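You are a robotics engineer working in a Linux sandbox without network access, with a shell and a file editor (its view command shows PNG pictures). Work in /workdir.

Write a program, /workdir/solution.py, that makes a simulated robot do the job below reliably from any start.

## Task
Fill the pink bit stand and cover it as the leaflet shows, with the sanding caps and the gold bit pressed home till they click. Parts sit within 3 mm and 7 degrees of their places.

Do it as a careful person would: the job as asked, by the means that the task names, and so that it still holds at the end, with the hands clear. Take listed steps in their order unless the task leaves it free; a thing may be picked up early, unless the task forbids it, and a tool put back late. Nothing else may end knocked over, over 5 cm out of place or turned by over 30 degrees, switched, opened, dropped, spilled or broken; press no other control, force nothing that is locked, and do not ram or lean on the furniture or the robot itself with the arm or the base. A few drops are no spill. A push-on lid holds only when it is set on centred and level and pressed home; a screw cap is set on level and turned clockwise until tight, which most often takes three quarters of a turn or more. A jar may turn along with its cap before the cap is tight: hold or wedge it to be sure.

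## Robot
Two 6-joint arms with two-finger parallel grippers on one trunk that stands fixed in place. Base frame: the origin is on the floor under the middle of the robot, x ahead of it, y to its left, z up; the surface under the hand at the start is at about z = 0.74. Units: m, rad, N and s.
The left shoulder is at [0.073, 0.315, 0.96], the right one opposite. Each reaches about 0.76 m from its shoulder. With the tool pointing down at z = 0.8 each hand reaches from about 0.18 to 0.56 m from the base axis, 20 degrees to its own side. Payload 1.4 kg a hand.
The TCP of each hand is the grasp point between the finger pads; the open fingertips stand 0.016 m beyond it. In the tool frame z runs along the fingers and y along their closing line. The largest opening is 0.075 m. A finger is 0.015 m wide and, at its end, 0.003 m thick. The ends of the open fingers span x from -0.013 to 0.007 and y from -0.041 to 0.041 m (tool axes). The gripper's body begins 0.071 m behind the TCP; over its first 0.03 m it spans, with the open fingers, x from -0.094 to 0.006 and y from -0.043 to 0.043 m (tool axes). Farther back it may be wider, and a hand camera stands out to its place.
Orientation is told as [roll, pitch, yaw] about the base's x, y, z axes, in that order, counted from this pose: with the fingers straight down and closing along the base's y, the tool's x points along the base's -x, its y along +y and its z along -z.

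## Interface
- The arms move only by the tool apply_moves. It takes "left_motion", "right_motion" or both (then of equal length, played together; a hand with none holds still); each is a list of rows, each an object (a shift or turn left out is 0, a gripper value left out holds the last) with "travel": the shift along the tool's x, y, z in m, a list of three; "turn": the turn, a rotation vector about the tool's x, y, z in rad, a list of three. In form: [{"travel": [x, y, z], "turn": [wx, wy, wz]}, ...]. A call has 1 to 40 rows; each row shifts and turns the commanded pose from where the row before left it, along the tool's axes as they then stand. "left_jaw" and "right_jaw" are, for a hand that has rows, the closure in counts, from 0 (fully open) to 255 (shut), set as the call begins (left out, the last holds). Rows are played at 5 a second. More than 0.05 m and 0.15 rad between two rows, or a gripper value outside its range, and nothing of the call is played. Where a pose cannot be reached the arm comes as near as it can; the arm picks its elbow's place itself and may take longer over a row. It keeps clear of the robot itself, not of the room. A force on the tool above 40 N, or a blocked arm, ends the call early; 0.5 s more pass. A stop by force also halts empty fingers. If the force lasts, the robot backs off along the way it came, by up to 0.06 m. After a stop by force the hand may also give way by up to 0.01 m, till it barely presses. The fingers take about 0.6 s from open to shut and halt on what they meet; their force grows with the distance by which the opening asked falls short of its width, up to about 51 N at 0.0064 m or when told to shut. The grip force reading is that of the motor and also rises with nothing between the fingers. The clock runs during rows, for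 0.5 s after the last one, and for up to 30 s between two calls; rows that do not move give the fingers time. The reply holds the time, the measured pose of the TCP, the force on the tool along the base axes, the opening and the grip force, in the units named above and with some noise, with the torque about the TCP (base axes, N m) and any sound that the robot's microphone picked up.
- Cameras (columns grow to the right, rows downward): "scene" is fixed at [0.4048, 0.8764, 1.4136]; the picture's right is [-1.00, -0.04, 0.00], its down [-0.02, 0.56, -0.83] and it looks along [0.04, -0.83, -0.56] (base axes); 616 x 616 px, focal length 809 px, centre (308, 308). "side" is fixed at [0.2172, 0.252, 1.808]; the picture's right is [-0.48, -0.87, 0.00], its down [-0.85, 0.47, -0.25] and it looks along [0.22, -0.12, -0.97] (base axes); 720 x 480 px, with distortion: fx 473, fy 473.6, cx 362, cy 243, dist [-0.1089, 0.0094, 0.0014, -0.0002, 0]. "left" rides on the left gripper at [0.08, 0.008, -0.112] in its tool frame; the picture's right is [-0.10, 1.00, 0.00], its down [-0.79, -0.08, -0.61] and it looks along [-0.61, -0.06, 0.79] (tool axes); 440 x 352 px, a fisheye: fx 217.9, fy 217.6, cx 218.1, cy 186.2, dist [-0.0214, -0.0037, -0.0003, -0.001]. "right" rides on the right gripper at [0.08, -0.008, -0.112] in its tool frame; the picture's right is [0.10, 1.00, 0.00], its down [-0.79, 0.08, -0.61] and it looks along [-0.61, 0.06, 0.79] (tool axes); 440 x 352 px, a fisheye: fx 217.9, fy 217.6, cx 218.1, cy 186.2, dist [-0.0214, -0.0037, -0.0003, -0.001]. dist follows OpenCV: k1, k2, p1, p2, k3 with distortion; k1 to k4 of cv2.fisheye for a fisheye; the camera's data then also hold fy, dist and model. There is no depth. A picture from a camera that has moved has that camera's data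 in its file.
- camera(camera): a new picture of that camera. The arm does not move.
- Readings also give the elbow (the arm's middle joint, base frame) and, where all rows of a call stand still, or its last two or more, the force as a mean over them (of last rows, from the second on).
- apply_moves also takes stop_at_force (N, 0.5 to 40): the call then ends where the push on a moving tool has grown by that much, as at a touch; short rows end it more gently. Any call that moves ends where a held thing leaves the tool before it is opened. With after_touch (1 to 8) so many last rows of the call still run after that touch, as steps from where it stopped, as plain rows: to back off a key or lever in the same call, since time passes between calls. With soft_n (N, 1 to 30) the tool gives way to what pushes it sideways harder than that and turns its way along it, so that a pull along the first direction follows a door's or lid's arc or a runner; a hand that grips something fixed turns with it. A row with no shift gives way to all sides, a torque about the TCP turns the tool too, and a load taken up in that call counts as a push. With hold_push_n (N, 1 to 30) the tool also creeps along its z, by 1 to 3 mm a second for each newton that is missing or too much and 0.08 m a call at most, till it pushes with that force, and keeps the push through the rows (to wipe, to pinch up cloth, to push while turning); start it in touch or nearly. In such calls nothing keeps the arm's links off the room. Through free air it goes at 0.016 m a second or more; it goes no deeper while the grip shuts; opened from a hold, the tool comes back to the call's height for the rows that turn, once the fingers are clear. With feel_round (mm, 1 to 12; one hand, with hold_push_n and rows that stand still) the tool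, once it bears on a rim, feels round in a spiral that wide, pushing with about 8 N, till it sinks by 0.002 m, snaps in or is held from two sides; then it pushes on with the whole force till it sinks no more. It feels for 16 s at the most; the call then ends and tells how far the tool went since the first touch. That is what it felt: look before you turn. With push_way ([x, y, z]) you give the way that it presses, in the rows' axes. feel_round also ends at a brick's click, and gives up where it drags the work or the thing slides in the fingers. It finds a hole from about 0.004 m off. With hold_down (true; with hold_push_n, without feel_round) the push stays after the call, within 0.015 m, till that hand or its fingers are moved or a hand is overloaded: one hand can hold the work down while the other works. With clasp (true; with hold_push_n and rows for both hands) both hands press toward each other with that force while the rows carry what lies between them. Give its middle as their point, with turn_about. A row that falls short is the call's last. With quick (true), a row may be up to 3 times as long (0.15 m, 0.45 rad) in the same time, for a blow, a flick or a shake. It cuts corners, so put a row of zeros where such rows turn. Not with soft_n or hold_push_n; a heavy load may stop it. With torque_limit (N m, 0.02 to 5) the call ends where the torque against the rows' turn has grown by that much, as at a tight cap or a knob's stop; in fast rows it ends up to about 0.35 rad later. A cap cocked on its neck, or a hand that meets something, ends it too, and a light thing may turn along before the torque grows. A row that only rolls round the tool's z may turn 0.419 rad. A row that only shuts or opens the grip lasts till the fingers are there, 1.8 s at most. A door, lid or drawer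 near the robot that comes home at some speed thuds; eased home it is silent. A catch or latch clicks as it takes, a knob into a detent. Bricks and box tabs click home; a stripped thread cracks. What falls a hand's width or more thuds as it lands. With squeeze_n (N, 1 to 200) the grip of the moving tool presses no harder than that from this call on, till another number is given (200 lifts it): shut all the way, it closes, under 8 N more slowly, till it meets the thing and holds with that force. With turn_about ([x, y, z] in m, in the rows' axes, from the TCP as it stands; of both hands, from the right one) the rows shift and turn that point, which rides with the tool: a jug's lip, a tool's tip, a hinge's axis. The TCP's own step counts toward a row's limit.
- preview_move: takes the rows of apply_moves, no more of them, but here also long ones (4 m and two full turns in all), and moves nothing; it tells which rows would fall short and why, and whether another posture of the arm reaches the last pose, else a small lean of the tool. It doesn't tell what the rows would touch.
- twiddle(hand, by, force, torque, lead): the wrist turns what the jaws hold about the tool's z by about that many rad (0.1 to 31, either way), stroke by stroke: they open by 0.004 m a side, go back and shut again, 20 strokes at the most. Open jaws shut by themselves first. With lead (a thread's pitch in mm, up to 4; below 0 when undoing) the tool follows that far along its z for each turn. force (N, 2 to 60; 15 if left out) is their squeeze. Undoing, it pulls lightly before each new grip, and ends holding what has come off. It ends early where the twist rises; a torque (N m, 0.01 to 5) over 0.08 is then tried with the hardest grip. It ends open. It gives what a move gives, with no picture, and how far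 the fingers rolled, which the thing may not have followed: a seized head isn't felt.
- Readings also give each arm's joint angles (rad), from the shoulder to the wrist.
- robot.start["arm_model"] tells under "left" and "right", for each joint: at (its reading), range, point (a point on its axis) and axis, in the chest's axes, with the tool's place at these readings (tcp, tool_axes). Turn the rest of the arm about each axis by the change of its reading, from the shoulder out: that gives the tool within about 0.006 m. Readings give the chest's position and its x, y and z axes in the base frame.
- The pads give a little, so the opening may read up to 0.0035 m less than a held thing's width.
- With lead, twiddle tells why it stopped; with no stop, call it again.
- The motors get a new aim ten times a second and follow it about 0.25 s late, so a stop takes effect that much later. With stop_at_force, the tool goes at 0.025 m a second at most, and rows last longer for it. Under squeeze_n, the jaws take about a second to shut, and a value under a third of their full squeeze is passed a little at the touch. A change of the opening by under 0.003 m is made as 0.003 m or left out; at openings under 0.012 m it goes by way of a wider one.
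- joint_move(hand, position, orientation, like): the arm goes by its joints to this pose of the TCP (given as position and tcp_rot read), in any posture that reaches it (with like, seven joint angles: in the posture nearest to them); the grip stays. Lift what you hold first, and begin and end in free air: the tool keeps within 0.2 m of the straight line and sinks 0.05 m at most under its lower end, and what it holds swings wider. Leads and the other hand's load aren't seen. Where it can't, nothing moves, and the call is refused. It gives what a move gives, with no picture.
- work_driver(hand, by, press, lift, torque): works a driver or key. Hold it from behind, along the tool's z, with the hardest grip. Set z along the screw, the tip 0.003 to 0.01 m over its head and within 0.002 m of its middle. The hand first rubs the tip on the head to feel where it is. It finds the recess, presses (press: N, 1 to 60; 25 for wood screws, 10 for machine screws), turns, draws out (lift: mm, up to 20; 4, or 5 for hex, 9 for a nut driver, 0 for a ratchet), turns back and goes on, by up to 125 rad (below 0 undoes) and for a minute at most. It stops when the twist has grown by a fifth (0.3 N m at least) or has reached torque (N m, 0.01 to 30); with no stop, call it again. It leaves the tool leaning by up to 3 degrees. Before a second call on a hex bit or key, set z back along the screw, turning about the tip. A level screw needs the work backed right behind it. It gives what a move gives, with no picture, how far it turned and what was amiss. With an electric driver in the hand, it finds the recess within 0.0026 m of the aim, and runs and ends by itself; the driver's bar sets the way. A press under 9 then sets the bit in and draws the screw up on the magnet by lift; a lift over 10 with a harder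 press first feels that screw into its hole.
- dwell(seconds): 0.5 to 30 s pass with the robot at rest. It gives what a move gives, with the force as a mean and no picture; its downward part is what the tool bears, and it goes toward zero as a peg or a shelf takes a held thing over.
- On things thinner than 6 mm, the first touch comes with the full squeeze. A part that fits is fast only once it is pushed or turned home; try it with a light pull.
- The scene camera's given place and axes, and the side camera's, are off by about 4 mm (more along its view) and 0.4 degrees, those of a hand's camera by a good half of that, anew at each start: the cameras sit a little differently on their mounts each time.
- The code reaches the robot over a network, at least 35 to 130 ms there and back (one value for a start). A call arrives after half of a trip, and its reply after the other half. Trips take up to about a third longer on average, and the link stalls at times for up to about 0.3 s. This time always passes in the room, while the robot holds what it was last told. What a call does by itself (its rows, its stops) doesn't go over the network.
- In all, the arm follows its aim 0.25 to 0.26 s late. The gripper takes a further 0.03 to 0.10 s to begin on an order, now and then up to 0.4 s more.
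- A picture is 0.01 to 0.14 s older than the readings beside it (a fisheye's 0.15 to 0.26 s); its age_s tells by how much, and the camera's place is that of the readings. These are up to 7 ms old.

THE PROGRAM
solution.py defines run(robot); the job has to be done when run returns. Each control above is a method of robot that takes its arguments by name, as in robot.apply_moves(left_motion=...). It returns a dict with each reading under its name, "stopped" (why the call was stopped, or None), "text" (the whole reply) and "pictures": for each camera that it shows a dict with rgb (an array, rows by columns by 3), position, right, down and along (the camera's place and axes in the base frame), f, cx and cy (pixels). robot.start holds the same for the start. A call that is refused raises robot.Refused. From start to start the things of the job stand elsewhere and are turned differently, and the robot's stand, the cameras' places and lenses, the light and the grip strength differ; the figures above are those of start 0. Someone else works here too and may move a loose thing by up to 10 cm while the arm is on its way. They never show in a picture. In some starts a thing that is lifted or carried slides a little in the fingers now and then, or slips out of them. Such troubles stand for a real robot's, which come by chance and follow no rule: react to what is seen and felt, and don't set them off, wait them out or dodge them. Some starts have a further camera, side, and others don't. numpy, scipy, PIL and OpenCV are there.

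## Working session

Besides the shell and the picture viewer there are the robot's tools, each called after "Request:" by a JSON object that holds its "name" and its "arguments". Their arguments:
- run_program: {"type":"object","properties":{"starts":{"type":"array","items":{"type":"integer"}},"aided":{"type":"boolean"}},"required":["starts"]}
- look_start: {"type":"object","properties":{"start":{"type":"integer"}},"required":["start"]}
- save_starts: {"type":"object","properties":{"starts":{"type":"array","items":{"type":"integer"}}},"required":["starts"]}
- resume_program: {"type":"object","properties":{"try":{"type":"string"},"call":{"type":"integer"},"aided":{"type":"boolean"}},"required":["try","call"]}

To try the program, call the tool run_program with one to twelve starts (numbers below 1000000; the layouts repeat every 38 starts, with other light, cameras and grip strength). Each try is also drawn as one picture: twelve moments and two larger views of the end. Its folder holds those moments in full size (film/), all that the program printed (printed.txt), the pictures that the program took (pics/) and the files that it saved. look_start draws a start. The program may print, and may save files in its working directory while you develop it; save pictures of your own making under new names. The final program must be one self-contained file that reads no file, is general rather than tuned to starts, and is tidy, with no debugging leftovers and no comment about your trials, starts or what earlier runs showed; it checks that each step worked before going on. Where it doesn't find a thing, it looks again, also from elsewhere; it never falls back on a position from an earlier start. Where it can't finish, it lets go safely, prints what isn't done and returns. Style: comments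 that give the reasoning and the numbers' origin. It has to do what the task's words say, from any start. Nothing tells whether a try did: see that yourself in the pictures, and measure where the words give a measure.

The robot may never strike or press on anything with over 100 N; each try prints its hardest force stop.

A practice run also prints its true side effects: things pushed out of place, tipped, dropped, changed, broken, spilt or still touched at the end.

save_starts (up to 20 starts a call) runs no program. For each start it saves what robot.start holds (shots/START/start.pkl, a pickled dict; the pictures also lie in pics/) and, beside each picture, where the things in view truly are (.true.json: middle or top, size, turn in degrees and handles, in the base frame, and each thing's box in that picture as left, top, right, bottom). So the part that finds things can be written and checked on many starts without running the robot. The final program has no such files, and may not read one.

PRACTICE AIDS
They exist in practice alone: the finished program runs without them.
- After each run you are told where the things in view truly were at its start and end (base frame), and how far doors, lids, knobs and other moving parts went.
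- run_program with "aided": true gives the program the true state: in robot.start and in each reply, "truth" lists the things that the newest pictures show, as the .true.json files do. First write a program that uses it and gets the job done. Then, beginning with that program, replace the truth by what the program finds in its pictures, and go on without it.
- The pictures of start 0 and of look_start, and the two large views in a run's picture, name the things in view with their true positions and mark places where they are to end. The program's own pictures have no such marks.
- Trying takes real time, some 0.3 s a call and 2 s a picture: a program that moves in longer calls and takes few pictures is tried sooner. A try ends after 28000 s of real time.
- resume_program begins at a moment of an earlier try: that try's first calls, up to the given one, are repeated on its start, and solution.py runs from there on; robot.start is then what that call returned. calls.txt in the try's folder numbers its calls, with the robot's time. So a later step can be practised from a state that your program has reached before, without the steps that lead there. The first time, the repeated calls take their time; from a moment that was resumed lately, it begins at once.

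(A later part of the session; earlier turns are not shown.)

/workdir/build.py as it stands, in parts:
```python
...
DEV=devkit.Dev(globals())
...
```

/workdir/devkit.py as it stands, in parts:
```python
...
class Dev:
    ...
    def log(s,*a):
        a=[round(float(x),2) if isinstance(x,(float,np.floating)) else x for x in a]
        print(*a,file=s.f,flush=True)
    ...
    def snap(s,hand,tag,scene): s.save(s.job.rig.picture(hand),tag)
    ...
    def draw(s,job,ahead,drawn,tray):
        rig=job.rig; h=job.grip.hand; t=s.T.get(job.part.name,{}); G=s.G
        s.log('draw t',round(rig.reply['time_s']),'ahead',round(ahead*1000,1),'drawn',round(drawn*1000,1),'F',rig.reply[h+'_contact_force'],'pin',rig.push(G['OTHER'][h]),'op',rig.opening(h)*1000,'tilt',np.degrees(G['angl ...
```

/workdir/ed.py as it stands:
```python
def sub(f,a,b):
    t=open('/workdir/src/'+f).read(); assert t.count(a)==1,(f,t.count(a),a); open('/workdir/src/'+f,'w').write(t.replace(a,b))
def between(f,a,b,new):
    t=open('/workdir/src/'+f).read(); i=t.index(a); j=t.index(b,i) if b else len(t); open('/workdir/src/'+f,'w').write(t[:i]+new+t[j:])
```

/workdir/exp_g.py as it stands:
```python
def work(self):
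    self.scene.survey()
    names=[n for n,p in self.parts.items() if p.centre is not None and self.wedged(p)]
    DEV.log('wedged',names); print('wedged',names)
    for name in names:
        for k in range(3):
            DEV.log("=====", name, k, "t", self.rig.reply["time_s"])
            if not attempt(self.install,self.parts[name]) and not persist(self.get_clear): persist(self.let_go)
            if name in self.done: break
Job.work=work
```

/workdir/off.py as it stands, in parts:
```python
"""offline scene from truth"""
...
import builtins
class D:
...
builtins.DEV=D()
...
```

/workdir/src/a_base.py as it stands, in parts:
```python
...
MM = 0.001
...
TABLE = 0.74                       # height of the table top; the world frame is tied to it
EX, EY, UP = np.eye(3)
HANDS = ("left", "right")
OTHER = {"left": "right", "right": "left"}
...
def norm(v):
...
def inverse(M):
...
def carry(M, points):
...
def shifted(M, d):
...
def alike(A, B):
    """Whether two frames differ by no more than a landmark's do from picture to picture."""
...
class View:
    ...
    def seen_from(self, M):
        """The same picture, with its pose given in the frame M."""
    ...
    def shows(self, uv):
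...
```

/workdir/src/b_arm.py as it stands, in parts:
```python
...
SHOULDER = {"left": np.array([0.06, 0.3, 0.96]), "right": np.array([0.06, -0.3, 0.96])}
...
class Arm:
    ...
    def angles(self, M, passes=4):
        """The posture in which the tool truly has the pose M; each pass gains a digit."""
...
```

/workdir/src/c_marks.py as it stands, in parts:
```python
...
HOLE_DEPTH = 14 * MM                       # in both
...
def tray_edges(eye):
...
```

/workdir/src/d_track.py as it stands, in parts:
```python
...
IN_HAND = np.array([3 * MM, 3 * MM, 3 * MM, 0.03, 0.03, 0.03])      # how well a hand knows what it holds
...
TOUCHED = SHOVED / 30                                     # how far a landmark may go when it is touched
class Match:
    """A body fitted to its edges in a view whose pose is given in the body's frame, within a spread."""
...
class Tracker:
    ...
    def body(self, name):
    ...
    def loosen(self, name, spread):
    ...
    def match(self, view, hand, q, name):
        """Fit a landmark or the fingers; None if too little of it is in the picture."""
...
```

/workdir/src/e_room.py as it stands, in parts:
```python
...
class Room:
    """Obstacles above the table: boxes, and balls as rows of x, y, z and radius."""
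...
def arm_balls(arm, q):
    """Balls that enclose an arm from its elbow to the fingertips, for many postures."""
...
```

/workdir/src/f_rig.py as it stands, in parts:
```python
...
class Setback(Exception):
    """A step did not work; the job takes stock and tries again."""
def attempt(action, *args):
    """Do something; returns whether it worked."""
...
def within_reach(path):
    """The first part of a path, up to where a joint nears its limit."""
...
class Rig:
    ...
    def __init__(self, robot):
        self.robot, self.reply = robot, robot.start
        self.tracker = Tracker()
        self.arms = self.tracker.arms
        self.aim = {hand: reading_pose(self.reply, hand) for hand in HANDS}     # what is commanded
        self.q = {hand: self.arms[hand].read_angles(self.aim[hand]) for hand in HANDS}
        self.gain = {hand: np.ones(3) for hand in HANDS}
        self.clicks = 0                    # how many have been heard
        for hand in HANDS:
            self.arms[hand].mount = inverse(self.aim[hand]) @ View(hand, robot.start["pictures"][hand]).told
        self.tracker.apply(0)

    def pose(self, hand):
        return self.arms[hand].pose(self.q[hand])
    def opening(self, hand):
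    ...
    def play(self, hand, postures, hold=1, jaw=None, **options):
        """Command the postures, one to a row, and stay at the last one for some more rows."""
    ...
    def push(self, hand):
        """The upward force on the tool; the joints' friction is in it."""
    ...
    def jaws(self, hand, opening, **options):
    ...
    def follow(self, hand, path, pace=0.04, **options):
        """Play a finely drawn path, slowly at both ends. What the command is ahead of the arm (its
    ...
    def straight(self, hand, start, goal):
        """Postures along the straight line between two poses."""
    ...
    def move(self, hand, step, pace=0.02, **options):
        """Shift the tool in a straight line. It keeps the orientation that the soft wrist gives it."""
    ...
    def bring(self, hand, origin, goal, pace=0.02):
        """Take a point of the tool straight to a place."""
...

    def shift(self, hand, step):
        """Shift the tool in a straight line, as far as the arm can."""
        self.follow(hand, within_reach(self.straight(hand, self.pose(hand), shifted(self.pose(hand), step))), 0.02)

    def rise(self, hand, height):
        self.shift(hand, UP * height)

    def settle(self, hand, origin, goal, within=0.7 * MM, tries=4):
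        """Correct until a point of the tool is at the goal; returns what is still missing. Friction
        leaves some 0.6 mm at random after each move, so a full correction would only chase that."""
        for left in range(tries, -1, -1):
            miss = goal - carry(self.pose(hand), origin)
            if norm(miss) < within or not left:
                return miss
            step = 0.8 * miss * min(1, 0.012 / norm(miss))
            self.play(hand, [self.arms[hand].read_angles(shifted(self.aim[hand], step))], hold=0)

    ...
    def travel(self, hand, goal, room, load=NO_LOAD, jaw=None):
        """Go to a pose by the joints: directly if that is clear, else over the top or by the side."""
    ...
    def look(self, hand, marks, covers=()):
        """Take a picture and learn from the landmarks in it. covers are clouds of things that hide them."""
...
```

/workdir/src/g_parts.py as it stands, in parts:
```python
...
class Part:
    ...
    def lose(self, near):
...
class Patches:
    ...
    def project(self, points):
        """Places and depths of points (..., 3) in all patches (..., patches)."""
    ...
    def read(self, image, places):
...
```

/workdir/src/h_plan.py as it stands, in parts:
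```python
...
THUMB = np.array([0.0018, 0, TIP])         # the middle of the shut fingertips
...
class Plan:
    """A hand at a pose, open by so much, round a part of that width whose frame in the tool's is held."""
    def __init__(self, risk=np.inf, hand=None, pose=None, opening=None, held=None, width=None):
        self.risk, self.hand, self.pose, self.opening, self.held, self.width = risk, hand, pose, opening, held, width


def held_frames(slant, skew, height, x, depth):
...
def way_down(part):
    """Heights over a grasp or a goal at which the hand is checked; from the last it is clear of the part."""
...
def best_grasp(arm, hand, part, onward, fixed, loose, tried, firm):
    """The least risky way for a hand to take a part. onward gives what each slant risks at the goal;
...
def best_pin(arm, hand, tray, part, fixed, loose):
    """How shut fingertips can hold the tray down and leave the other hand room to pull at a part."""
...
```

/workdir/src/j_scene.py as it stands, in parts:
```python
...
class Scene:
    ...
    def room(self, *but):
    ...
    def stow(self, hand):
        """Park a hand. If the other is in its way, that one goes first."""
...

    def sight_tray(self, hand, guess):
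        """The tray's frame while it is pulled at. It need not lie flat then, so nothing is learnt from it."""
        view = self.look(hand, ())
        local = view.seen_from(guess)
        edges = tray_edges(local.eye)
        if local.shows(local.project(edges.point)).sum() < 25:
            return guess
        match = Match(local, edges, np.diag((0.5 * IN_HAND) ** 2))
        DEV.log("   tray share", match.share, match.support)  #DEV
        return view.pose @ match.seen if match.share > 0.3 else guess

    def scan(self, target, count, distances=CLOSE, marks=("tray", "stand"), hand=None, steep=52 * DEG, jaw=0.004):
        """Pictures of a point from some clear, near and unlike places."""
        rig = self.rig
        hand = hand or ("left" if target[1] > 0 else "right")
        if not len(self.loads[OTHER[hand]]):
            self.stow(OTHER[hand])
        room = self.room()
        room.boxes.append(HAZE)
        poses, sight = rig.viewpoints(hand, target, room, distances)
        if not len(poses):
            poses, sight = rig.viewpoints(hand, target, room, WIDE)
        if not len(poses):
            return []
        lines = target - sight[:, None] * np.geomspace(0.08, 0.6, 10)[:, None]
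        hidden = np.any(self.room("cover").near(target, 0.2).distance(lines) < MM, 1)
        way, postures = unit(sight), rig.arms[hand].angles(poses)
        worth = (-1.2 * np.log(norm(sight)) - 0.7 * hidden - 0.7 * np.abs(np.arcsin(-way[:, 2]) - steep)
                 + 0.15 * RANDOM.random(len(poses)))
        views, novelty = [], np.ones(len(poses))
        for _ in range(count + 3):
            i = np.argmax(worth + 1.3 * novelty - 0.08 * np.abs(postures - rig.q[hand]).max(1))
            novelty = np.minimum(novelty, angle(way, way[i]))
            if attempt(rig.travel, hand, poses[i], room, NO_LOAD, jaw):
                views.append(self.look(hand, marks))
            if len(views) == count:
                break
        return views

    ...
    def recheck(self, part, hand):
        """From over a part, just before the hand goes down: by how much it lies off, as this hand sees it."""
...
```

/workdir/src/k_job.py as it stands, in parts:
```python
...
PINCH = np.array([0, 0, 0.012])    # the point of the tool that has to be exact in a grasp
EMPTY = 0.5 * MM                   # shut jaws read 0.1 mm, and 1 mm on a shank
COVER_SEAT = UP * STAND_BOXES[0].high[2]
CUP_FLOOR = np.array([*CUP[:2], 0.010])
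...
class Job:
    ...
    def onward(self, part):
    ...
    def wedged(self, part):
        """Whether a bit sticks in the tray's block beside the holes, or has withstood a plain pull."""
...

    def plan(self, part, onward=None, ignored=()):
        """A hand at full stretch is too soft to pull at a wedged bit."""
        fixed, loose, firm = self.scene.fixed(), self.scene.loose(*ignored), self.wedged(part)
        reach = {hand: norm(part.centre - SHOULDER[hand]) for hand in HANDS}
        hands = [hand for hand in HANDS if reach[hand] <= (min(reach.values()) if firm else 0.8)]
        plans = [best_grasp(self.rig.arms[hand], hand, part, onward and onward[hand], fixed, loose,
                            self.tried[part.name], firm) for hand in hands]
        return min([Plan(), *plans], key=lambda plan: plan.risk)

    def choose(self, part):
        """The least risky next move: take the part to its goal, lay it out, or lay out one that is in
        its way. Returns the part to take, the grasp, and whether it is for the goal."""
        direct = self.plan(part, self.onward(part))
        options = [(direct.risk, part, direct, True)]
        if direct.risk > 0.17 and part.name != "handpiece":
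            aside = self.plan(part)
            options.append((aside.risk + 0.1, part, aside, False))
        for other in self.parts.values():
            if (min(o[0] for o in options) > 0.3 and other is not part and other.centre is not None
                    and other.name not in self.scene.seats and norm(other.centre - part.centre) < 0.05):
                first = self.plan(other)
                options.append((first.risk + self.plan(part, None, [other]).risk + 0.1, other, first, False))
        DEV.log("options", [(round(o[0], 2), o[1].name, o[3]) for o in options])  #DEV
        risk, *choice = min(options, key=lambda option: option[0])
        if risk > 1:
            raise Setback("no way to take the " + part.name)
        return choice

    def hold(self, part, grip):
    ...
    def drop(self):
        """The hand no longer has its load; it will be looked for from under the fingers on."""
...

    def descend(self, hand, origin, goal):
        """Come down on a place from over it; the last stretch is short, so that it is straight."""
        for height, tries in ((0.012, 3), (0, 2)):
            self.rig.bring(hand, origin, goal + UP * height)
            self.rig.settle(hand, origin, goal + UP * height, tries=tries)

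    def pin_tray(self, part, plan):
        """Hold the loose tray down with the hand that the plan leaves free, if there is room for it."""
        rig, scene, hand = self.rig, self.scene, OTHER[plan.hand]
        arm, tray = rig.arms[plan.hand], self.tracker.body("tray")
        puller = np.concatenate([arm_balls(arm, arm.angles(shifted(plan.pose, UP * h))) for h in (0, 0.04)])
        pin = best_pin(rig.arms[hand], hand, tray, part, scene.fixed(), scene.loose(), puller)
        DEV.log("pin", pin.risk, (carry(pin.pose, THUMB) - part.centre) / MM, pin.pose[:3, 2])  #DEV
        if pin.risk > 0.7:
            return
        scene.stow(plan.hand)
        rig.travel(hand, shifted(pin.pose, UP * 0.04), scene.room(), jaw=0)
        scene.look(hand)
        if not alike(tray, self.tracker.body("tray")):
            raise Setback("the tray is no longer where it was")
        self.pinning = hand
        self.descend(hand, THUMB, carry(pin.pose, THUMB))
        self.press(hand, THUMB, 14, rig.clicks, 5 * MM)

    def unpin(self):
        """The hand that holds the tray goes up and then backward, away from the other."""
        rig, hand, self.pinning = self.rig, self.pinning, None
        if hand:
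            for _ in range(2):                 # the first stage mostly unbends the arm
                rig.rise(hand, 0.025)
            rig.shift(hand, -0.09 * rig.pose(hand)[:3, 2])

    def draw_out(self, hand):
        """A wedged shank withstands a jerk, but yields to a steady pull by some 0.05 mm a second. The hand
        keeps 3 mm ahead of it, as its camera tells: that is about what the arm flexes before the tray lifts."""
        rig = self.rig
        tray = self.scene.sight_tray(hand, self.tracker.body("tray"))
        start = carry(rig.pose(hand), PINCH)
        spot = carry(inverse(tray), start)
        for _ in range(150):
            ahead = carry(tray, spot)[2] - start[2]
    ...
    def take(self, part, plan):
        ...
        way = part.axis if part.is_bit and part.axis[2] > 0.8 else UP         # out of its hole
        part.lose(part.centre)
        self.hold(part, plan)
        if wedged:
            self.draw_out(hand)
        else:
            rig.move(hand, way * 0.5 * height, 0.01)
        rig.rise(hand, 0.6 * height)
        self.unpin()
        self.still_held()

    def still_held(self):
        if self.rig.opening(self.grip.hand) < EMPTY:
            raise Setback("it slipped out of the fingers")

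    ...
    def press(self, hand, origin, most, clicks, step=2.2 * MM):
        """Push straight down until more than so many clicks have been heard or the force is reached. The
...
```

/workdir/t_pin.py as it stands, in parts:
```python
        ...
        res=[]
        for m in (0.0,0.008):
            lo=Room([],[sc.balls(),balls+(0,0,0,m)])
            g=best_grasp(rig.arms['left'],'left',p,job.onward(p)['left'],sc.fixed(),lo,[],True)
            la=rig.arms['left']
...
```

```bash
cd /workdir; sed -i "s/job.onward(p)\['left'\]/0.04*SLANTS**2/; s/for m in (0.0,0.008)/for m in (0.004,)/" t_pin.py; OMP_NUM_THREADS=1 python t_pin.py; grep -h "^pin" runs/03[78]*/log.txt; grep -h "<<<" runs/03[4-8]*/log.txt | cut -c1-330 | sort | uniq -c | head
```

```text
0 orange [ 7. 56.] pin 0.12 [-22.  19.] lever 0.69 [ 0.6  0.5 -0.6] | grasp 0.00 slant 2 gap 5 1.8
2 green [  4. -12.] pin 0.15 [-32.  20.] lever 0.60 [ 0.7  0.3 -0.7] | grasp 0.01 slant 1 gap 3 1.8
3 orange [-22.  60.] pin 0.13 [ 7. 19.] lever 0.68 [ 0.3  0.8 -0.5] | grasp 0.00 slant -0 gap 9 1.9
4 medium mandrel [48. 63.] pin 0.14 [-6. 34.] lever 0.60 [ 0.4  0.4 -0.8] | grasp 0.11 slant -0 gap 4 1.6
5 purple [9. 7.] pin 0.14 [-27. -21.] lever 0.62 [ 0.6  0.4 -0.7] | grasp 0.00 slant -1 gap 4 1.8
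6 green [ -3. -18.] pin 0.16 [-37.  17.] lever 0.58 [ 0.7  0.3 -0.7] | grasp 0.01 slant 3 gap 6 1.8
6 yellow [-5. 32.] pin 0.16 [-39.   1.] lever 0.58 [ 0.6  0.5 -0.7] | grasp 0.00 slant 0 gap 8 1.7
10 purple [ 4. 44.] pin 0.13 [-26.   9.] lever 0.67 [ 0.7  0.4 -0.6] | grasp 0.00 slant 3 gap 7 1.8
12 green [-41. -58.] pin 0.45 [ -7. -57.] lever 0.68 [ 0.3  0.8 -0.5] | grasp 0.19 slant -1 gap 1 1.6
13 purple [ 3. 32.] pin 0.12 [-28.  -2.] lever 0.65 [ 0.5  0.5 -0.7] | grasp 0.00 slant -0 gap 6 1.7
14 white [-2. 19.] pin 0.15 [-35. -15.] lever 0.60 [ 0.5  0.5 -0.7] | grasp 0.01 slant -1 gap 6 1.6
20 medium mandrel [-36.   0.] pin 0.15 [  3. -25.] lever 0.62 [ 0.1  0.8 -0.6] | grasp 0.11 slant -2 gap 4 1.8
21 green [-38.  21.] pin 0.12 [ -1. -10.] lever 0.64 [ 0.1  0.7 -0.7] | grasp 0.04 slant 23 gap -14 1.8
26 large mandrel [-24.  56.] pin 0.11 [-1. 15.] lever 0.67 [ 0.2  0.6 -0.8] | grasp 0.12 slant -7 gap 2 1.7
28 blue [-16.  49.] pin 0.14 [4. 8.] lever 0.64 [ 0.3  0.7 -0.6] | grasp 0.01 slant 1 gap 3 1.7
28 yellow [-48.   8.] pin 0.13 [ -7. -19.] lever 0.64 [ 0.1  0.7 -0.7] | grasp 0.01 slant -8 gap 11 1.8
28 pink [-26. -32.] pin 0.2 [ 20. -49.] lever 0.51 [ 0.1  0.8 -0.7] | grasp 0.02 slant -17 gap 3 2.0
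31 white [-37.  11.] pin 0.15 [  2. -18.] lever 0.62 [ 0.2  0.8 -0.6] | grasp 0.01 slant -0 gap 10 2.0
33 white [-36.  12.] pin 0.2 [ -8. -27.] lever 0.50 [ 0.1  0.7 -0.7] | grasp 0.01 slant -6 gap 6 1.8
34 green [ -4. -12.] pin 0.19 [-39. -35.] lever 0.57 [ 0.6  0.7 -0.5] | grasp 0.01 slant 2 gap 0 1.9
35 blue [23. 58.] pin 0.18 [12.  9.] lever 0.61 [ 0.6  0.6 -0.5] | grasp 0.01 slant 0 gap 15 1.7
pin 0.15 [-44.5  30.  -12.1] [ 0.8  0.2 -0.5]
pin 0.19 [-64.1 -85.5 -15.4] [ 0.4  0.6 -0.7]
pin 0.1 [-33.4 -32.3 -11.5] [ 0.6  0.5 -0.6]
pin 0.12 [-46.7 -29.9 -11.6] [ 0.6  0.5 -0.6]
pin 1.26 [  3.   22.6 -11.8] [ 0.8  0.4 -0.5]
pin 0.74 [ 28.9   1.1 -12.5] [ 0.4  0.8 -0.5]
pin 0.64 [ 34.8   2.5 -26.4] [ 0.4  0.8 -0.5]
pin 0.2 [ 58.9 -84.4 -15.5] [ 0.2  0.8 -0.6]
pin 0.1 [ 29.8 -49.1 -15.3] [ 0.4  0.5 -0.8]
pin 0.29 [ -7.2  40.6 -14.3] [ 0.9  0.2 -0.5]
pin 0.12 [-35.8 -19.3 -12.3] [ 0.4  0.7 -0.6]
pin 0.49 [-36.3   6.  -11.7] [ 0.8  0.3 -0.5]
      1    <<< ["right hand out of reach, approached as far as the arm can: row 4 (row 4: the arm would meet the robot's body; short by 0.005 m and 0.0 rad)"]
```

```bash
cd /workdir; cat > /tmp/m.py <<'E'
import glob,re,numpy as np
R=[]
for f in sorted(glob.glob('runs/0[23]*/log.txt')):
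    L=open(f).read().splitlines()
    for i,l in enumerate(L):
        m=re.match(r'miss \[(.*)\] push (.*)',l)
        if m:
            v=np.array(m[1].split(),float); nxt=[x for x in L[i+1:i+40] if x.startswith(('width','!!!!!','poke'))][:2]
            R.append((np.linalg.norm(v),f.split('/')[1],v,m[2],[x[:50] for x in nxt]))
R.sort(key=lambda r:-r[0]); print(len(R))
for r in R[:14]: print(*r)
E
python /tmp/m.py
```

```text
259
8.072174428244226 032_start1 [ 0.4  4.  -7. ] 17.2 ['width 0.1 planned 19.4', '!!!!! SETBACK the fingers did not close on the han']
7.710382610480494 038_start6 [ 4.5 -2.8 -5.6] 9.0 ['width 15.8 planned 12.0', 'poke [-0.5  0.1] [-0.7 -0. ] [0.3 0.5] depth 10.0 ']
2.5238858928247927 032_start7 [1.4 0.  2.1] 0.1 ['width 1.1 planned 2.4', 'width 9.1 planned 9.4']
2.360084744241189 034_start1 [ 1.4 -0.   1.9] 1.3 ['width 41.3 planned 42.0', 'width 10.9 planned 12.0']
2.244994432064365 032_start11 [-0.2  0.4 -2.2] 11.0 ['width 10.5 planned 12.0', 'poke [-0.5  0. ] [-0.3 -0. ] [1.2 0. ] depth 10.1 ']
2.118962010041709 034_start1 [ 0.5 -1.  -1.8] 6.5 ['width 10.1 planned 9.4', 'poke [ 0.4 -0.3] [0.5 0.1] [1.4 1.4] depth 4.1 lag']
2.046948949045872 032_start15 [-0.3  1.1 -1.7] 7.8 ['width 10.8 planned 12.0', 'poke [-0.1  0.6] [-0.   0.8] [ 1.7 -1.7] depth 3.9']
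2.0223748416156684 028_start1 [ 0.6 -0.7 -1.8] 10.0 ['width 9.0 planned 9.6', 'poke [ 0.1 -0.1] [ 0.4 -0.3] [ 0.4 -0.1] depth 8.5']
1.9339079605813716 028_start1 [ 0.7 -0.1 -1.8] 7.8 ['width 9.3 planned 9.4', 'poke [ 0.  -0.1] [-0.3  0.3] [0.1 0. ] depth 9.8 l']
1.9287301521985911 028_start1 [-1.  -0.4 -1.6] 8.5 ['width 5.1 planned 6.6', '!!!!! SETBACK how the gold is held is not to be se']
1.9209372712298547 028_start8 [ 1.2 -0.   1.5] -0.5 ['width 14.4 planned 14.6', 'width 8.8 planned 9.6']
1.91049731745428 032_start15 [-0.3  1.  -1.6] 5.5 ['width 10.8 planned 12.0', 'poke [-0.4  0.2] [-0.8  0.2] [-0.1  0.6] depth 9.8']
1.8027756377319946 038_start12 [-1.8  0.  -0.1] 0.4 ['width 10.5 planned 12.0']
1.772004514666935 032_start8 [1.3 0.1 1.2] -1.3 ['width 10.8 planned 12.0', 'poke [-0.3  0.3] [-0.4  0.5] [ 0.2 -0.1] depth 10.']
```

```bash
cd /workdir; cat > /tmp/e.py <<'E'
from ed import *
between('k_job.py','    def plan(self, part','    def choose','''    def plan(self, part, onward=None, ignored=()):
        """At a wedged bit the nearer hand pulls, as one at full stretch is too soft, and the other holds
        the tray down if there is room for it."""
        arms, fixed, loose = self.rig.arms, self.scene.fixed(), self.scene.loose(*ignored)
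        reach = {hand: norm(part.centre - SHOULDER[hand]) for hand in HANDS}
        hands, pin = [hand for hand in HANDS if reach[hand] < 0.8], None
        if self.wedged(part):
            *hands, far = sorted(HANDS, key=reach.get)
            pin = best_pin(arms[far], far, self.tracker.body("tray"), part, fixed, loose)
            if pin.risk < PIN_RISK:
                loose = Room([], [loose.balls, arm_balls(arms[far], arms[far].angles(pin.pose)) + (0, 0, 0, 4 * MM)])
        plans = [best_grasp(arms[hand], hand, part, onward and onward[hand], fixed, loose, self.tried[part.name], bool(pin))
                 for hand in hands]
        plan = min([Plan(), *plans], key=lambda plan: plan.risk)
        plan.pin = pin
        return plan

''')
between('k_job.py','    def descend(','    def still_held','''    def descend(self, hand, origin, goal):
        """Come down on a place from over it; the last stretch is short, so that it is straight. Returns
        by how much the place is missed."""
        for height, tries in ((0.012, 3), (0, 2)):
            self.rig.bring(hand, origin, goal + UP * height)
            miss = self.rig.settle(hand, origin, goal + UP * height, tries=tries)
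        return norm(miss)

    def pin_tray(self, pin):
        rig, scene, tray = self.rig, self.scene, self.tracker.body("tray")
        scene.stow(OTHER[pin.hand])
        rig.travel(pin.hand, shifted(pin.pose, UP * 0.04), scene.room(), jaw=0)
        scene.look(pin.hand)
        if not alike(tray, self.tracker.body("tray")):
            raise Setback("the tray is no longer where it was")
        self.pinning = pin.hand
        self.descend(pin.hand, THUMB, carry(pin.pose, THUMB))
        self.press(pin.hand, THUMB, 16, rig.clicks, 5 * MM)

    def unpin(self):
        """The hand that holds the tray leaves last, as it lies under the other."""
        hand, self.pinning = self.pinning, None
        if hand:
            self.scene.stow(OTHER[hand])
            for _ in range(2):                 # the first stage mostly unbends the arm
                self.rig.rise(hand, 0.025)

    def draw_out(self, hand):
        """A wedged shank withstands a jerk, but yields to a steady pull of 10 N by some 0.1 mm a second.
        The hand's camera tells how far the tray comes along; the first 2 mm of that are the arm's flexing.
        A tray that is not held down lifts at about 3 N."""
        rig, stuck = self.rig, 0
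        tray, seen = self.scene.sight_tray(hand, self.tracker.body("tray"))
        start = carry(rig.pose(hand), PINCH)
        spot = carry(inverse(tray), start)
        for _ in range(250):
            lift = (carry(tray, spot) - start)[2]
            drawn = (carry(rig.pose(hand), PINCH) - start)[2] - lift
            DEV.draw(self, lift, drawn, tray)  #DEV
            step = min((7 if self.pinning else 3.5 * seen) * MM - lift, (rig.push(hand) + 13) * 0.5 * MM, 3 * MM)
            wait = step < 1.5 * MM
            if wait or rig.push(hand) < -6:
                stuck = drawn
            if drawn > min(stuck + 12 * MM, 36 * MM):
                return
            if wait and drawn > HOLE_DEPTH + 6 * MM:       # the head has crept in the fingers
                break
            rig.move(hand, UP * max(step, -2 * MM), hold=38 if wait else 1)
            self.still_held()
            tray, seen = self.scene.sight_tray(hand, tray)
        raise Setback("the pull does not free the " + self.part.name)

    def take(self, part, plan):
        rig, scene, hand, height = self.rig, self.scene, plan.hand, way_down(part)[-1]
        DEV.plan("take", part, plan)  #DEV
        self.tried[part.name].append(plan.pose)
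        scene.stow(OTHER[hand])
        if plan.pin: DEV.log("pin", plan.pin.risk, (carry(plan.pin.pose, THUMB) - part.centre) / MM, plan.pin.pose[:3, 2])  #DEV
        if plan.pin and plan.pin.risk < PIN_RISK:
            self.pin_tray(plan.pin)
        rig.travel(hand, shifted(plan.pose, UP * height), scene.room(), jaw=plan.opening)
        shift = scene.recheck(part, hand)
        miss = self.descend(hand, PINCH, carry(plan.pose, PINCH) + shift)
        DEV.log("miss", (carry(plan.pose, PINCH) + shift - carry(rig.pose(hand), PINCH)) / MM, "push", rig.push(hand))  #DEV
        DEV.snap(hand, "down", scene)  #DEV
        self.tracker.loosen("tray", TOUCHED * (6 if plan.pin else 1))
        if miss > 4 * MM:                      # in free air it is under 2.5 mm
            raise Setback("the fingers do not get round the " + part.name)
        rig.play(hand, [], hold=6, jaw=0, squeeze_n=25 if part.is_cap else 200)
        width = rig.opening(hand)
        DEV.log("width", width / MM, "planned", round(plan.width / MM, 1))  #DEV
        if not EMPTY < width < plan.width + 5 * MM:
            if width <= EMPTY:
                scene.ghosts.append(part.centre)
            rig.jaws(hand, plan.opening)
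            raise Setback("the fingers did not close on the " + part.name)
        way = part.axis if part.is_bit and part.axis[2] > 0.8 else UP         # out of its hole
        part.lose(part.centre)
        self.hold(part, plan)
        if not plan.pin:
            rig.move(hand, way * 0.5 * height, 0.01)
        elif not attempt(self.draw_out, hand):
            rig.jaws(hand, plan.opening)
            self.drop()
            raise Setback("the " + part.name + " has to be taken anew")
        rig.rise(hand, 0.6 * height)
        self.unpin()
        self.still_held()

''')
sub('k_job.py','''COVER_SEAT =''','''PIN_RISK = 0.7                     # beyond this the tray is better not held down at all
COVER_SEAT =''')
sub('k_job.py','''        self.unpin()
        for hand in HANDS:
            if rig.pose(hand)[2, 3] < TABLE + 0.1:
                rig.rise(hand, 0.04)
''','''        for hand in HANDS:
            if rig.pose(hand)[2, 3] < TABLE + 0.1 and hand != self.pinning:
                rig.rise(hand, 0.04)
        self.unpin()
''')
between('j_scene.py','    def sight_tray','    def scan','''    def sight_tray(self, hand, guess):
        """The tray's frame while it is pulled at, and whether it showed. It need not lie flat then, so
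        nothing is learnt from it."""
        view = self.look(hand, ())
        local = view.seen_from(guess)
        edges = tray_edges(local.eye)
        if local.shows(local.project(edges.point)).sum() >= 25:
            for spread in (0.5 * IN_HAND, 2 * IN_HAND):
                match = Match(local, edges, np.diag(spread ** 2))
                DEV.log("   tray share", match.share, match.support)  #DEV
                if match.share > 0.33:
                    return view.pose @ match.seen, True
        return guess, False

''')
sub('h_plan.py','''        self.risk, self.hand, self.pose, self.opening, self.held, self.width = risk, hand, pose, opening, held, width
''','''        self.risk, self.hand, self.pose, self.opening, self.held, self.width = risk, hand, pose, opening, held, width
        self.pin = None                    # for a wedged bit, how the other hand might hold the tray
''')
between('f_rig.py','    def shift(self','    def settle','''    def rise(self, hand, height):
        """Go straight up, as far as the arm can."""
        path = self.straight(hand, self.pose(hand), shifted(self.pose(hand), UP * height))
        self.follow(hand, within_reach(path), 0.02)

''')
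E
python /tmp/e.py; python build.py dev "$(cat exp_g.py)"; python smoke.py
```

```text
2810 lines
```

Request:
{"name": "run_program", "arguments": {"starts": [12,6,0,4,20,33], "aided": true}}

```text
start 12: the program ran to its end; ended at 172 s after 60 calls; force stops 0; side effects: bit carbide is still touched; picture: runs/039_start12/film.png
truly, at the start (base frame, m): bit stand middle [0.474, 0.08, 0.765], turned 180.0 degrees; orange polisher middle [0.592, 0.215, 0.746], turned -74.0 degrees; blue polisher middle [0.633, 0.279, 0.746], turned 156.0 degrees; green polisher middle [0.499, 0.232, 0.766], turned -149.0 degrees; yellow polisher middle [0.54, 0.306, 0.767], turned -90.0 degrees; pink polisher middle [0.615, 0.244, 0.747], turned 103.0 degrees; white polisher middle [0.508, 0.338, 0.767], turned -90.0 degrees; small mandrel middle [0.572, 0.274, 0.765], turned -90.0 degrees; medium mandrel middle [0.513, 0.393, 0.746], turned -103.0 degrees; large mandrel middle [0.635, 0.321, 0.748], turned 17.0 degrees; purple brush bit middle [0.54, 0.274, 0.767], turned 68.0 degrees; red felt bit middle [0.508, 0.274, 0.766], turned -90.0 degrees; drill handpiece middle [0.637, -0.099, 0.799], turned -81.0 degrees; clear dust cover middle [0.515, -0.161, 0.783], turned 47.0 degrees; small sanding cap middle [0.472, 0.25, 0.753], turned -90.0 degrees; medium sanding cap middle [0.472, 0.33, 0.755], turned -90.0 degrees
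truly, at the end (base frame, m): bit stand middle [0.483, 0.028, 0.765], turned -175.0 degrees; orange polisher middle [0.592, 0.215, 0.746], turned -74.0 degrees; blue polisher middle [0.633, 0.279, 0.746], turned 156.0 degrees; green polisher middle [0.498, 0.233, 0.767], turned -149.0 degrees; yellow polisher middle [0.539, 0.306, 0.767], turned -90.0 degrees; pink polisher middle [0.615, 0.246, 0.746], turned 104.0 degrees; white polisher middle [0.507, 0.338, 0.767], turned -90.0 degrees; small mandrel middle [0.571, 0.274, 0.765], turned -90.0 degrees; medium mandrel middle [0.513, 0.393, 0.746], turned -103.0 degrees; large mandrel middle [0.635, 0.321, 0.748], turned 17.0 degrees; purple brush bit middle [0.539, 0.274, 0.767], turned 67.0 degrees; red felt bit middle [0.507, 0.274, 0.766], turned -90.0 degrees; drill handpiece middle [0.637, -0.099, 0.799], turned -81.0 degrees; clear dust cover middle [0.515, -0.161, 0.783], turned 47.0 degrees; small sanding cap middle [0.471, 0.25, 0.753], turned -90.0 degrees; medium sanding cap middle [0.471, 0.331, 0.755], turned -90.0 degrees
Setback: no clear way for the right hand
Setback: no clear way for the right hand
Setback: no clear way for the right hand
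Setback: no clear way for the right hand
Setback: no clear way for the right hand
Setback: no clear way for the right hand
Setback: no clear way for the right hand
Setback: no clear way for the right hand
Setback: no clear way for the right hand
Setback: no clear way for the right hand
Setback: no clear way for the right hand
Setback: no clear way for the right hand
Setback: no clear way for the right hand
Setback: no clear way for the right hand
Setback: no clear way for the right hand
Setback: no clear way for the right hand
Setback: no clear way for the right hand
Setback: no clear way for the right hand
Setback: no clear way for the right hand
Setback: no clear way for the right hand
Setback: no clear way for the right hand
Setback: no clear way for the right hand
Setback: no clear way for the right hand
Setback: no clear way for the right hand
Setback: no clear way for the right hand
Setback: no clear way for the right hand
Setback: no clear way for the right hand
Setback: no clear way for the right hand
Setback: no clear way for the right hand
Setback: no clear way for the right hand
Setback: no clear way for the right hand
Setback: no clear way for the right hand
Setback: no clear way for the right hand
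Setback: no clear way for the right hand
Setback: no clear way for the right hand
Setback: no clear way for the right hand
Setback: no clear way for the right hand
Setback: no clear way for the right hand
Setback: no clear way for the right hand
wedged ['green']
"solution.py", line 2214, in __init__
    self.seat = frame(None, mouth - UP * rest)
                            ~~~~~~^~~~~~~~~~~
TypeError: unsupported operand type(s) for -: 'NoneType' and 'float'

t 172 cpu 32 calls 60 views 24

start 6: the program ran to its end; ended at 674 s after 274 calls; force stops 0; side effects: none; picture: runs/039_start6/film.png
truly, at the start (base frame, m): bit stand middle [0.464, -0.038, 0.765], turned 70.0 degrees; orange polisher middle [0.427, 0.264, 0.752], turned 8.0 degrees; blue polisher middle [0.522, 0.238, 0.769], turned -90.0 degrees; green polisher middle [0.487, 0.172, 0.767], turned -73.0 degrees; yellow polisher middle [0.485, 0.222, 0.768], turned -153.0 degrees; pink polisher middle [0.429, 0.123, 0.752], turned -152.0 degrees; white polisher middle [0.557, 0.142, 0.747], turned 118.0 degrees; small mandrel middle [0.522, 0.174, 0.765], turned -90.0 degrees; medium mandrel middle [0.584, 0.181, 0.746], turned 145.0 degrees; large mandrel middle [0.568, 0.244, 0.748], turned 166.0 degrees; purple brush bit middle [0.522, 0.206, 0.767], turned -90.0 degrees; red felt bit middle [0.458, 0.174, 0.766], turned -90.0 degrees; drill handpiece middle [0.576, -0.237, 0.799], turned -86.0 degrees; clear dust cover middle [0.427, -0.341, 0.782], turned 20.0 degrees; small sanding cap middle [0.422, 0.15, 0.753], turned -90.0 degrees; medium sanding cap middle [0.422, 0.23, 0.755], turned -90.0 degrees
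truly, at the end (base frame, m): bit stand middle [0.464, -0.038, 0.765], turned 70.0 degrees; orange polisher middle [0.421, 0.257, 0.752], turned 17.0 degrees; blue polisher middle [0.52, 0.248, 0.769], turned -83.0 degrees; green polisher middle [0.437, -0.069, 0.767], turned 49.0 degrees; yellow polisher middle [0.446, -0.041, 0.767], turned -176.0 degrees; pink polisher middle [0.444, 0.121, 0.752], turned -142.0 degrees; white polisher middle [0.57, 0.139, 0.747], turned 128.0 degrees; small mandrel middle [0.528, 0.184, 0.766], turned -76.0 degrees; medium mandrel middle [0.585, 0.183, 0.746], turned 151.0 degrees; large mandrel middle [0.569, 0.245, 0.748], turned 171.0 degrees; purple brush bit middle [0.524, 0.217, 0.768], turned -73.0 degrees; red felt bit middle [0.465, 0.175, 0.767], turned -79.0 degrees; drill handpiece middle [0.576, -0.237, 0.799], turned -86.0 degrees; clear dust cover middle [0.427, -0.341, 0.782], turned 20.0 degrees; small sanding cap middle [0.433, 0.147, 0.753], turned -80.0 degrees; medium sanding cap middle [0.42, 0.224, 0.755], turned -81.0 degrees
wedged ['green', 'yellow']
Not done: orange, blue, pink, white, small mandrel, medium mandrel, large mandrel, small cap, medium cap, large cap, purple, red, cover, handpiece, gold
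t 674 cpu 28 calls 274 views 95

start 0: the program ran to its end; ended at 388 s after 198 calls; force stops 0; side effects: none; picture: runs/039_start0/film.png
truly, at the start (base frame, m): bit stand middle [0.443, 0.093, 0.765], turned -1.0 degrees; orange polisher middle [0.497, 0.296, 0.767], turned -113.0 degrees; blue polisher middle [0.522, 0.288, 0.769], turned -90.0 degrees; green polisher middle [0.561, 0.182, 0.746], turned 166.0 degrees; yellow polisher middle [0.427, 0.305, 0.747], turned -155.0 degrees; pink polisher middle [0.573, 0.3, 0.746], turned 165.0 degrees; white polisher middle [0.563, 0.233, 0.746], turned -2.0 degrees; small mandrel middle [0.522, 0.224, 0.765], turned -90.0 degrees; medium mandrel middle [0.383, 0.268, 0.746], turned -136.0 degrees; large mandrel middle [0.561, 0.27, 0.75], turned 101.0 degrees; purple brush bit middle [0.522, 0.256, 0.767], turned -90.0 degrees; red felt bit middle [0.458, 0.224, 0.766], turned -90.0 degrees; drill handpiece middle [0.576, -0.154, 0.799], turned -90.0 degrees; clear dust cover middle [0.517, -0.259, 0.783], turned -169.0 degrees; small sanding cap middle [0.422, 0.19, 0.751], turned 180.0 degrees; medium sanding cap middle [0.422, 0.28, 0.755], turned -90.0 degrees
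truly, at the end (base frame, m): bit stand middle [0.443, 0.093, 0.765], turned -1.0 degrees; orange polisher middle [0.523, 0.288, 0.767], turned -115.0 degrees; blue polisher middle [0.545, 0.275, 0.769], turned -79.0 degrees; green polisher middle [0.572, 0.18, 0.746], turned 175.0 degrees; yellow polisher middle [0.468, 0.305, 0.747], turned 171.0 degrees; pink polisher middle [0.6, 0.288, 0.746], turned 156.0 degrees; white polisher middle [0.59, 0.224, 0.746], turned 170.0 degrees; small mandrel middle [0.534, 0.213, 0.766], turned -79.0 degrees; medium mandrel middle [0.383, 0.268, 0.746], turned -136.0 degrees; large mandrel middle [0.588, 0.249, 0.748], turned 124.0 degrees; purple brush bit middle [0.54, 0.243, 0.767], turned -79.0 degrees; red felt bit middle [0.471, 0.225, 0.766], turned -79.0 degrees; drill handpiece middle [0.576, -0.154, 0.799], turned -90.0 degrees; clear dust cover middle [0.517, -0.259, 0.783], turned -169.0 degrees; small sanding cap middle [0.44, 0.199, 0.751], turned -10.0 degrees; medium sanding cap middle [0.454, 0.257, 0.755], turned -116.0 degrees
Setback: no clear way for the right hand
Setback: no clear way for the right hand
Setback: no clear way for the right hand
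Setback: no clear way for the right hand
Setback: no clear way for the right hand
Setback: no clear way for the right hand
Setback: no clear way for the right hand
Setback: no clear way for the right hand
Setback: no clear way for the right hand
Setback: no clear way for the right hand
Setback: no clear way for the right hand
Setback: no clear way for the right hand
Setback: no clear way for the right hand
Setback: no clear way for the right hand
Setback: no clear way for the right hand
Setback: no clear way for the right hand
Setback: no clear way for the right hand
wedged ['orange']
Setback: the left arm stopped: stopped in row 1 (left hand): the held thing left the tool; the commanded pose is now the measured one
Setback: the orange has to be taken anew
Setback: a straight move is out of reach
Setback: the left arm stopped: stopped in row 38 (left hand): the held thing left the tool; the commanded pose is now the measured one
Setback: the orange has to be taken anew
Setback: the right arm stopped: out of reach
Not done: orange, blue, green, yellow, pink, white, small mandrel, medium mandrel, large mandrel, small cap, medium cap, large cap, purple, red, cover, handpiece, gold
t 388 cpu 50 calls 198 views 61

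start 4: the program ran to its end; ended at 282 s after 174 calls; force stops 0; side effects: none; picture: runs/039_start4/film.png
truly, at the start (base frame, m): bit stand middle [0.479, -0.096, 0.765], turned -162.0 degrees; orange polisher middle [0.49, 0.124, 0.767], turned -90.0 degrees; blue polisher middle [0.564, 0.193, 0.747], turned 79.0 degrees; green polisher middle [0.392, 0.054, 0.746], turned -82.0 degrees; yellow polisher middle [0.49, 0.156, 0.767], turned -90.0 degrees; pink polisher middle [0.579, 0.077, 0.746], turned 135.0 degrees; white polisher middle [0.569, 0.126, 0.746], turned -175.0 degrees; small mandrel middle [0.522, 0.124, 0.765], turned -90.0 degrees; medium mandrel middle [0.538, 0.203, 0.767], turned 27.0 degrees; large mandrel middle [0.49, 0.188, 0.77], turned -90.0 degrees; purple brush bit middle [0.422, 0.073, 0.752], turned 168.0 degrees; red felt bit middle [0.407, 0.027, 0.746], turned -76.0 degrees; drill handpiece middle [0.575, -0.285, 0.799], turned -90.0 degrees; clear dust cover middle [0.402, -0.349, 0.781], turned 102.0 degrees; small sanding cap middle [0.593, 0.155, 0.745], turned -14.0 degrees; medium sanding cap middle [0.422, 0.18, 0.755], turned -90.0 degrees
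truly, at the end (base frame, m): bit stand middle [0.479, -0.096, 0.765], turned -162.0 degrees; orange polisher middle [0.486, 0.119, 0.767], turned -86.0 degrees; blue polisher middle [0.564, 0.195, 0.746], turned 80.0 degrees; green polisher middle [0.392, 0.054, 0.746], turned -82.0 degrees; yellow polisher middle [0.485, 0.151, 0.767], turned -86.0 degrees; pink polisher middle [0.579, 0.077, 0.746], turned 135.0 degrees; white polisher middle [0.569, 0.126, 0.746], turned -175.0 degrees; small mandrel middle [0.519, 0.121, 0.765], turned -87.0 degrees; medium mandrel middle [0.525, -0.064, 0.768], turned 63.0 degrees; large mandrel middle [0.482, 0.183, 0.77], turned -86.0 degrees; purple brush bit middle [0.423, 0.065, 0.752], turned 171.0 degrees; red felt bit middle [0.407, 0.027, 0.746], turned -76.0 degrees; drill handpiece middle [0.575, -0.285, 0.799], turned -90.0 degrees; clear dust cover middle [0.402, -0.349, 0.781], turned 102.0 degrees; small sanding cap middle [0.593, 0.155, 0.745], turned -14.0 degrees; medium sanding cap middle [0.416, 0.172, 0.755], turned -87.0 degrees
wedged ['medium mandrel']
Not done: orange, blue, green, yellow, pink, white, small mandrel, large mandrel, small cap, medium cap, large cap, purple, red, cover, handpiece, gold
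t 282 cpu 23 calls 174 views 36

start 20: the program ran to its end; ended at 401 s after 159 calls; force stops 0; side effects: none; picture: runs/039_start20/film.png
truly, at the start (base frame, m): bit stand middle [0.435, -0.049, 0.765], turned 0.0 degrees; orange polisher middle [0.566, 0.232, 0.752], turned -105.0 degrees; blue polisher middle [0.522, 0.238, 0.769], turned -90.0 degrees; green polisher middle [0.464, 0.083, 0.746], turned -81.0 degrees; yellow polisher middle [0.515, 0.079, 0.746], turned -102.0 degrees; pink polisher middle [0.566, 0.136, 0.746], turned -18.0 degrees; white polisher middle [0.458, 0.238, 0.767], turned -90.0 degrees; small mandrel middle [0.522, 0.174, 0.765], turned -90.0 degrees; medium mandrel middle [0.454, 0.19, 0.768], turned 118.0 degrees; large mandrel middle [0.426, 0.257, 0.754], turned -35.0 degrees; purple brush bit middle [0.522, 0.206, 0.767], turned -90.0 degrees; red felt bit middle [0.403, 0.181, 0.752], turned 117.0 degrees; drill handpiece middle [0.576, -0.249, 0.799], turned -87.0 degrees; clear dust cover middle [0.434, -0.335, 0.782], turned 132.0 degrees; small sanding cap middle [0.555, 0.256, 0.751], turned -12.0 degrees; medium sanding cap middle [0.422, 0.23, 0.755], turned -90.0 degrees
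truly, at the end (base frame, m): bit stand middle [0.435, -0.049, 0.765], turned 0.0 degrees; orange polisher middle [0.57, 0.218, 0.752], turned -112.0 degrees; blue polisher middle [0.526, 0.23, 0.77], turned -97.0 degrees; green polisher middle [0.464, 0.083, 0.746], turned -81.0 degrees; yellow polisher middle [0.515, 0.079, 0.746], turned -102.0 degrees; pink polisher middle [0.566, 0.136, 0.746], turned -18.0 degrees; white polisher middle [0.463, 0.238, 0.767], turned -97.0 degrees; small mandrel middle [0.519, 0.166, 0.765], turned -97.0 degrees; medium mandrel middle [0.38, -0.064, 0.768], turned 95.0 degrees; large mandrel middle [0.434, 0.26, 0.754], turned -42.0 degrees; purple brush bit middle [0.522, 0.198, 0.767], turned -97.0 degrees; red felt bit middle [0.402, 0.188, 0.752], turned 110.0 degrees; drill handpiece middle [0.576, -0.249, 0.799], turned -87.0 degrees; clear dust cover middle [0.434, -0.335, 0.782], turned 132.0 degrees; small sanding cap middle [0.561, 0.244, 0.751], turned -6.0 degrees; medium sanding cap middle [0.427, 0.234, 0.755], turned -97.0 degrees
wedged ['medium mandrel']
Not done: orange, blue, green, yellow, pink, white, small mandrel, large mandrel, small cap, medium cap, large cap, purple, red, cover, handpiece, gold
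t 401 cpu 19 calls 159 views 54

start 33: the program ran to its end; ended at 418 s after 177 calls; force stops 0; side effects: none; picture: runs/039_start33/film.png
truly, at the start (base frame, m): bit stand middle [0.467, -0.09, 0.765], turned -11.0 degrees; orange polisher middle [0.492, 0.181, 0.767], turned -89.0 degrees; blue polisher middle [0.561, 0.242, 0.747], turned 147.0 degrees; green polisher middle [0.506, 0.115, 0.746], turned -85.0 degrees; yellow polisher middle [0.554, 0.188, 0.752], turned -171.0 degrees; pink polisher middle [0.525, 0.15, 0.769], turned -89.0 degrees; white polisher middle [0.456, 0.209, 0.767], turned 164.0 degrees; small mandrel middle [0.524, 0.182, 0.765], turned -89.0 degrees; medium mandrel middle [0.384, 0.123, 0.746], turned -1.0 degrees; large mandrel middle [0.491, 0.245, 0.77], turned -89.0 degrees; purple brush bit middle [0.562, 0.132, 0.747], turned 78.0 degrees; red felt bit middle [0.46, 0.18, 0.766], turned -89.0 degrees; drill handpiece middle [0.564, -0.226, 0.799], turned -78.0 degrees; clear dust cover middle [0.482, -0.287, 0.783], turned -90.0 degrees; small sanding cap middle [0.409, 0.278, 0.745], turned 75.0 degrees; medium sanding cap middle [0.422, 0.235, 0.755], turned -89.0 degrees
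truly, at the end (base frame, m): bit stand middle [0.467, -0.09, 0.765], turned -11.0 degrees; orange polisher middle [0.483, 0.174, 0.767], turned -77.0 degrees; blue polisher middle [0.554, 0.243, 0.746], turned 115.0 degrees; green polisher middle [0.506, 0.115, 0.746], turned -85.0 degrees; yellow polisher middle [0.538, 0.204, 0.752], turned -159.0 degrees; pink polisher middle [0.52, 0.148, 0.77], turned -59.0 degrees; white polisher middle [0.519, -0.083, 0.767], turned -146.0 degrees; small mandrel middle [0.514, 0.179, 0.766], turned -59.0 degrees; medium mandrel middle [0.384, 0.123, 0.746], turned -1.0 degrees; large mandrel middle [0.473, 0.238, 0.77], turned -85.0 degrees; purple brush bit middle [0.565, 0.13, 0.746], turned 83.0 degrees; red felt bit middle [0.451, 0.17, 0.767], turned -86.0 degrees; drill handpiece middle [0.564, -0.226, 0.799], turned -78.0 degrees; clear dust cover middle [0.482, -0.287, 0.783], turned -90.0 degrees; small sanding cap middle [0.409, 0.278, 0.745], turned 75.0 degrees; medium sanding cap middle [0.42, 0.218, 0.755], turned -85.0 degrees
wedged ['white']
Not done: orange, blue, green, yellow, pink, small mandrel, medium mandrel, large mandrel, small cap, medium cap, large cap, purple, red, cover, handpiece, gold
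t 418 cpu 21 calls 177 views 58
```

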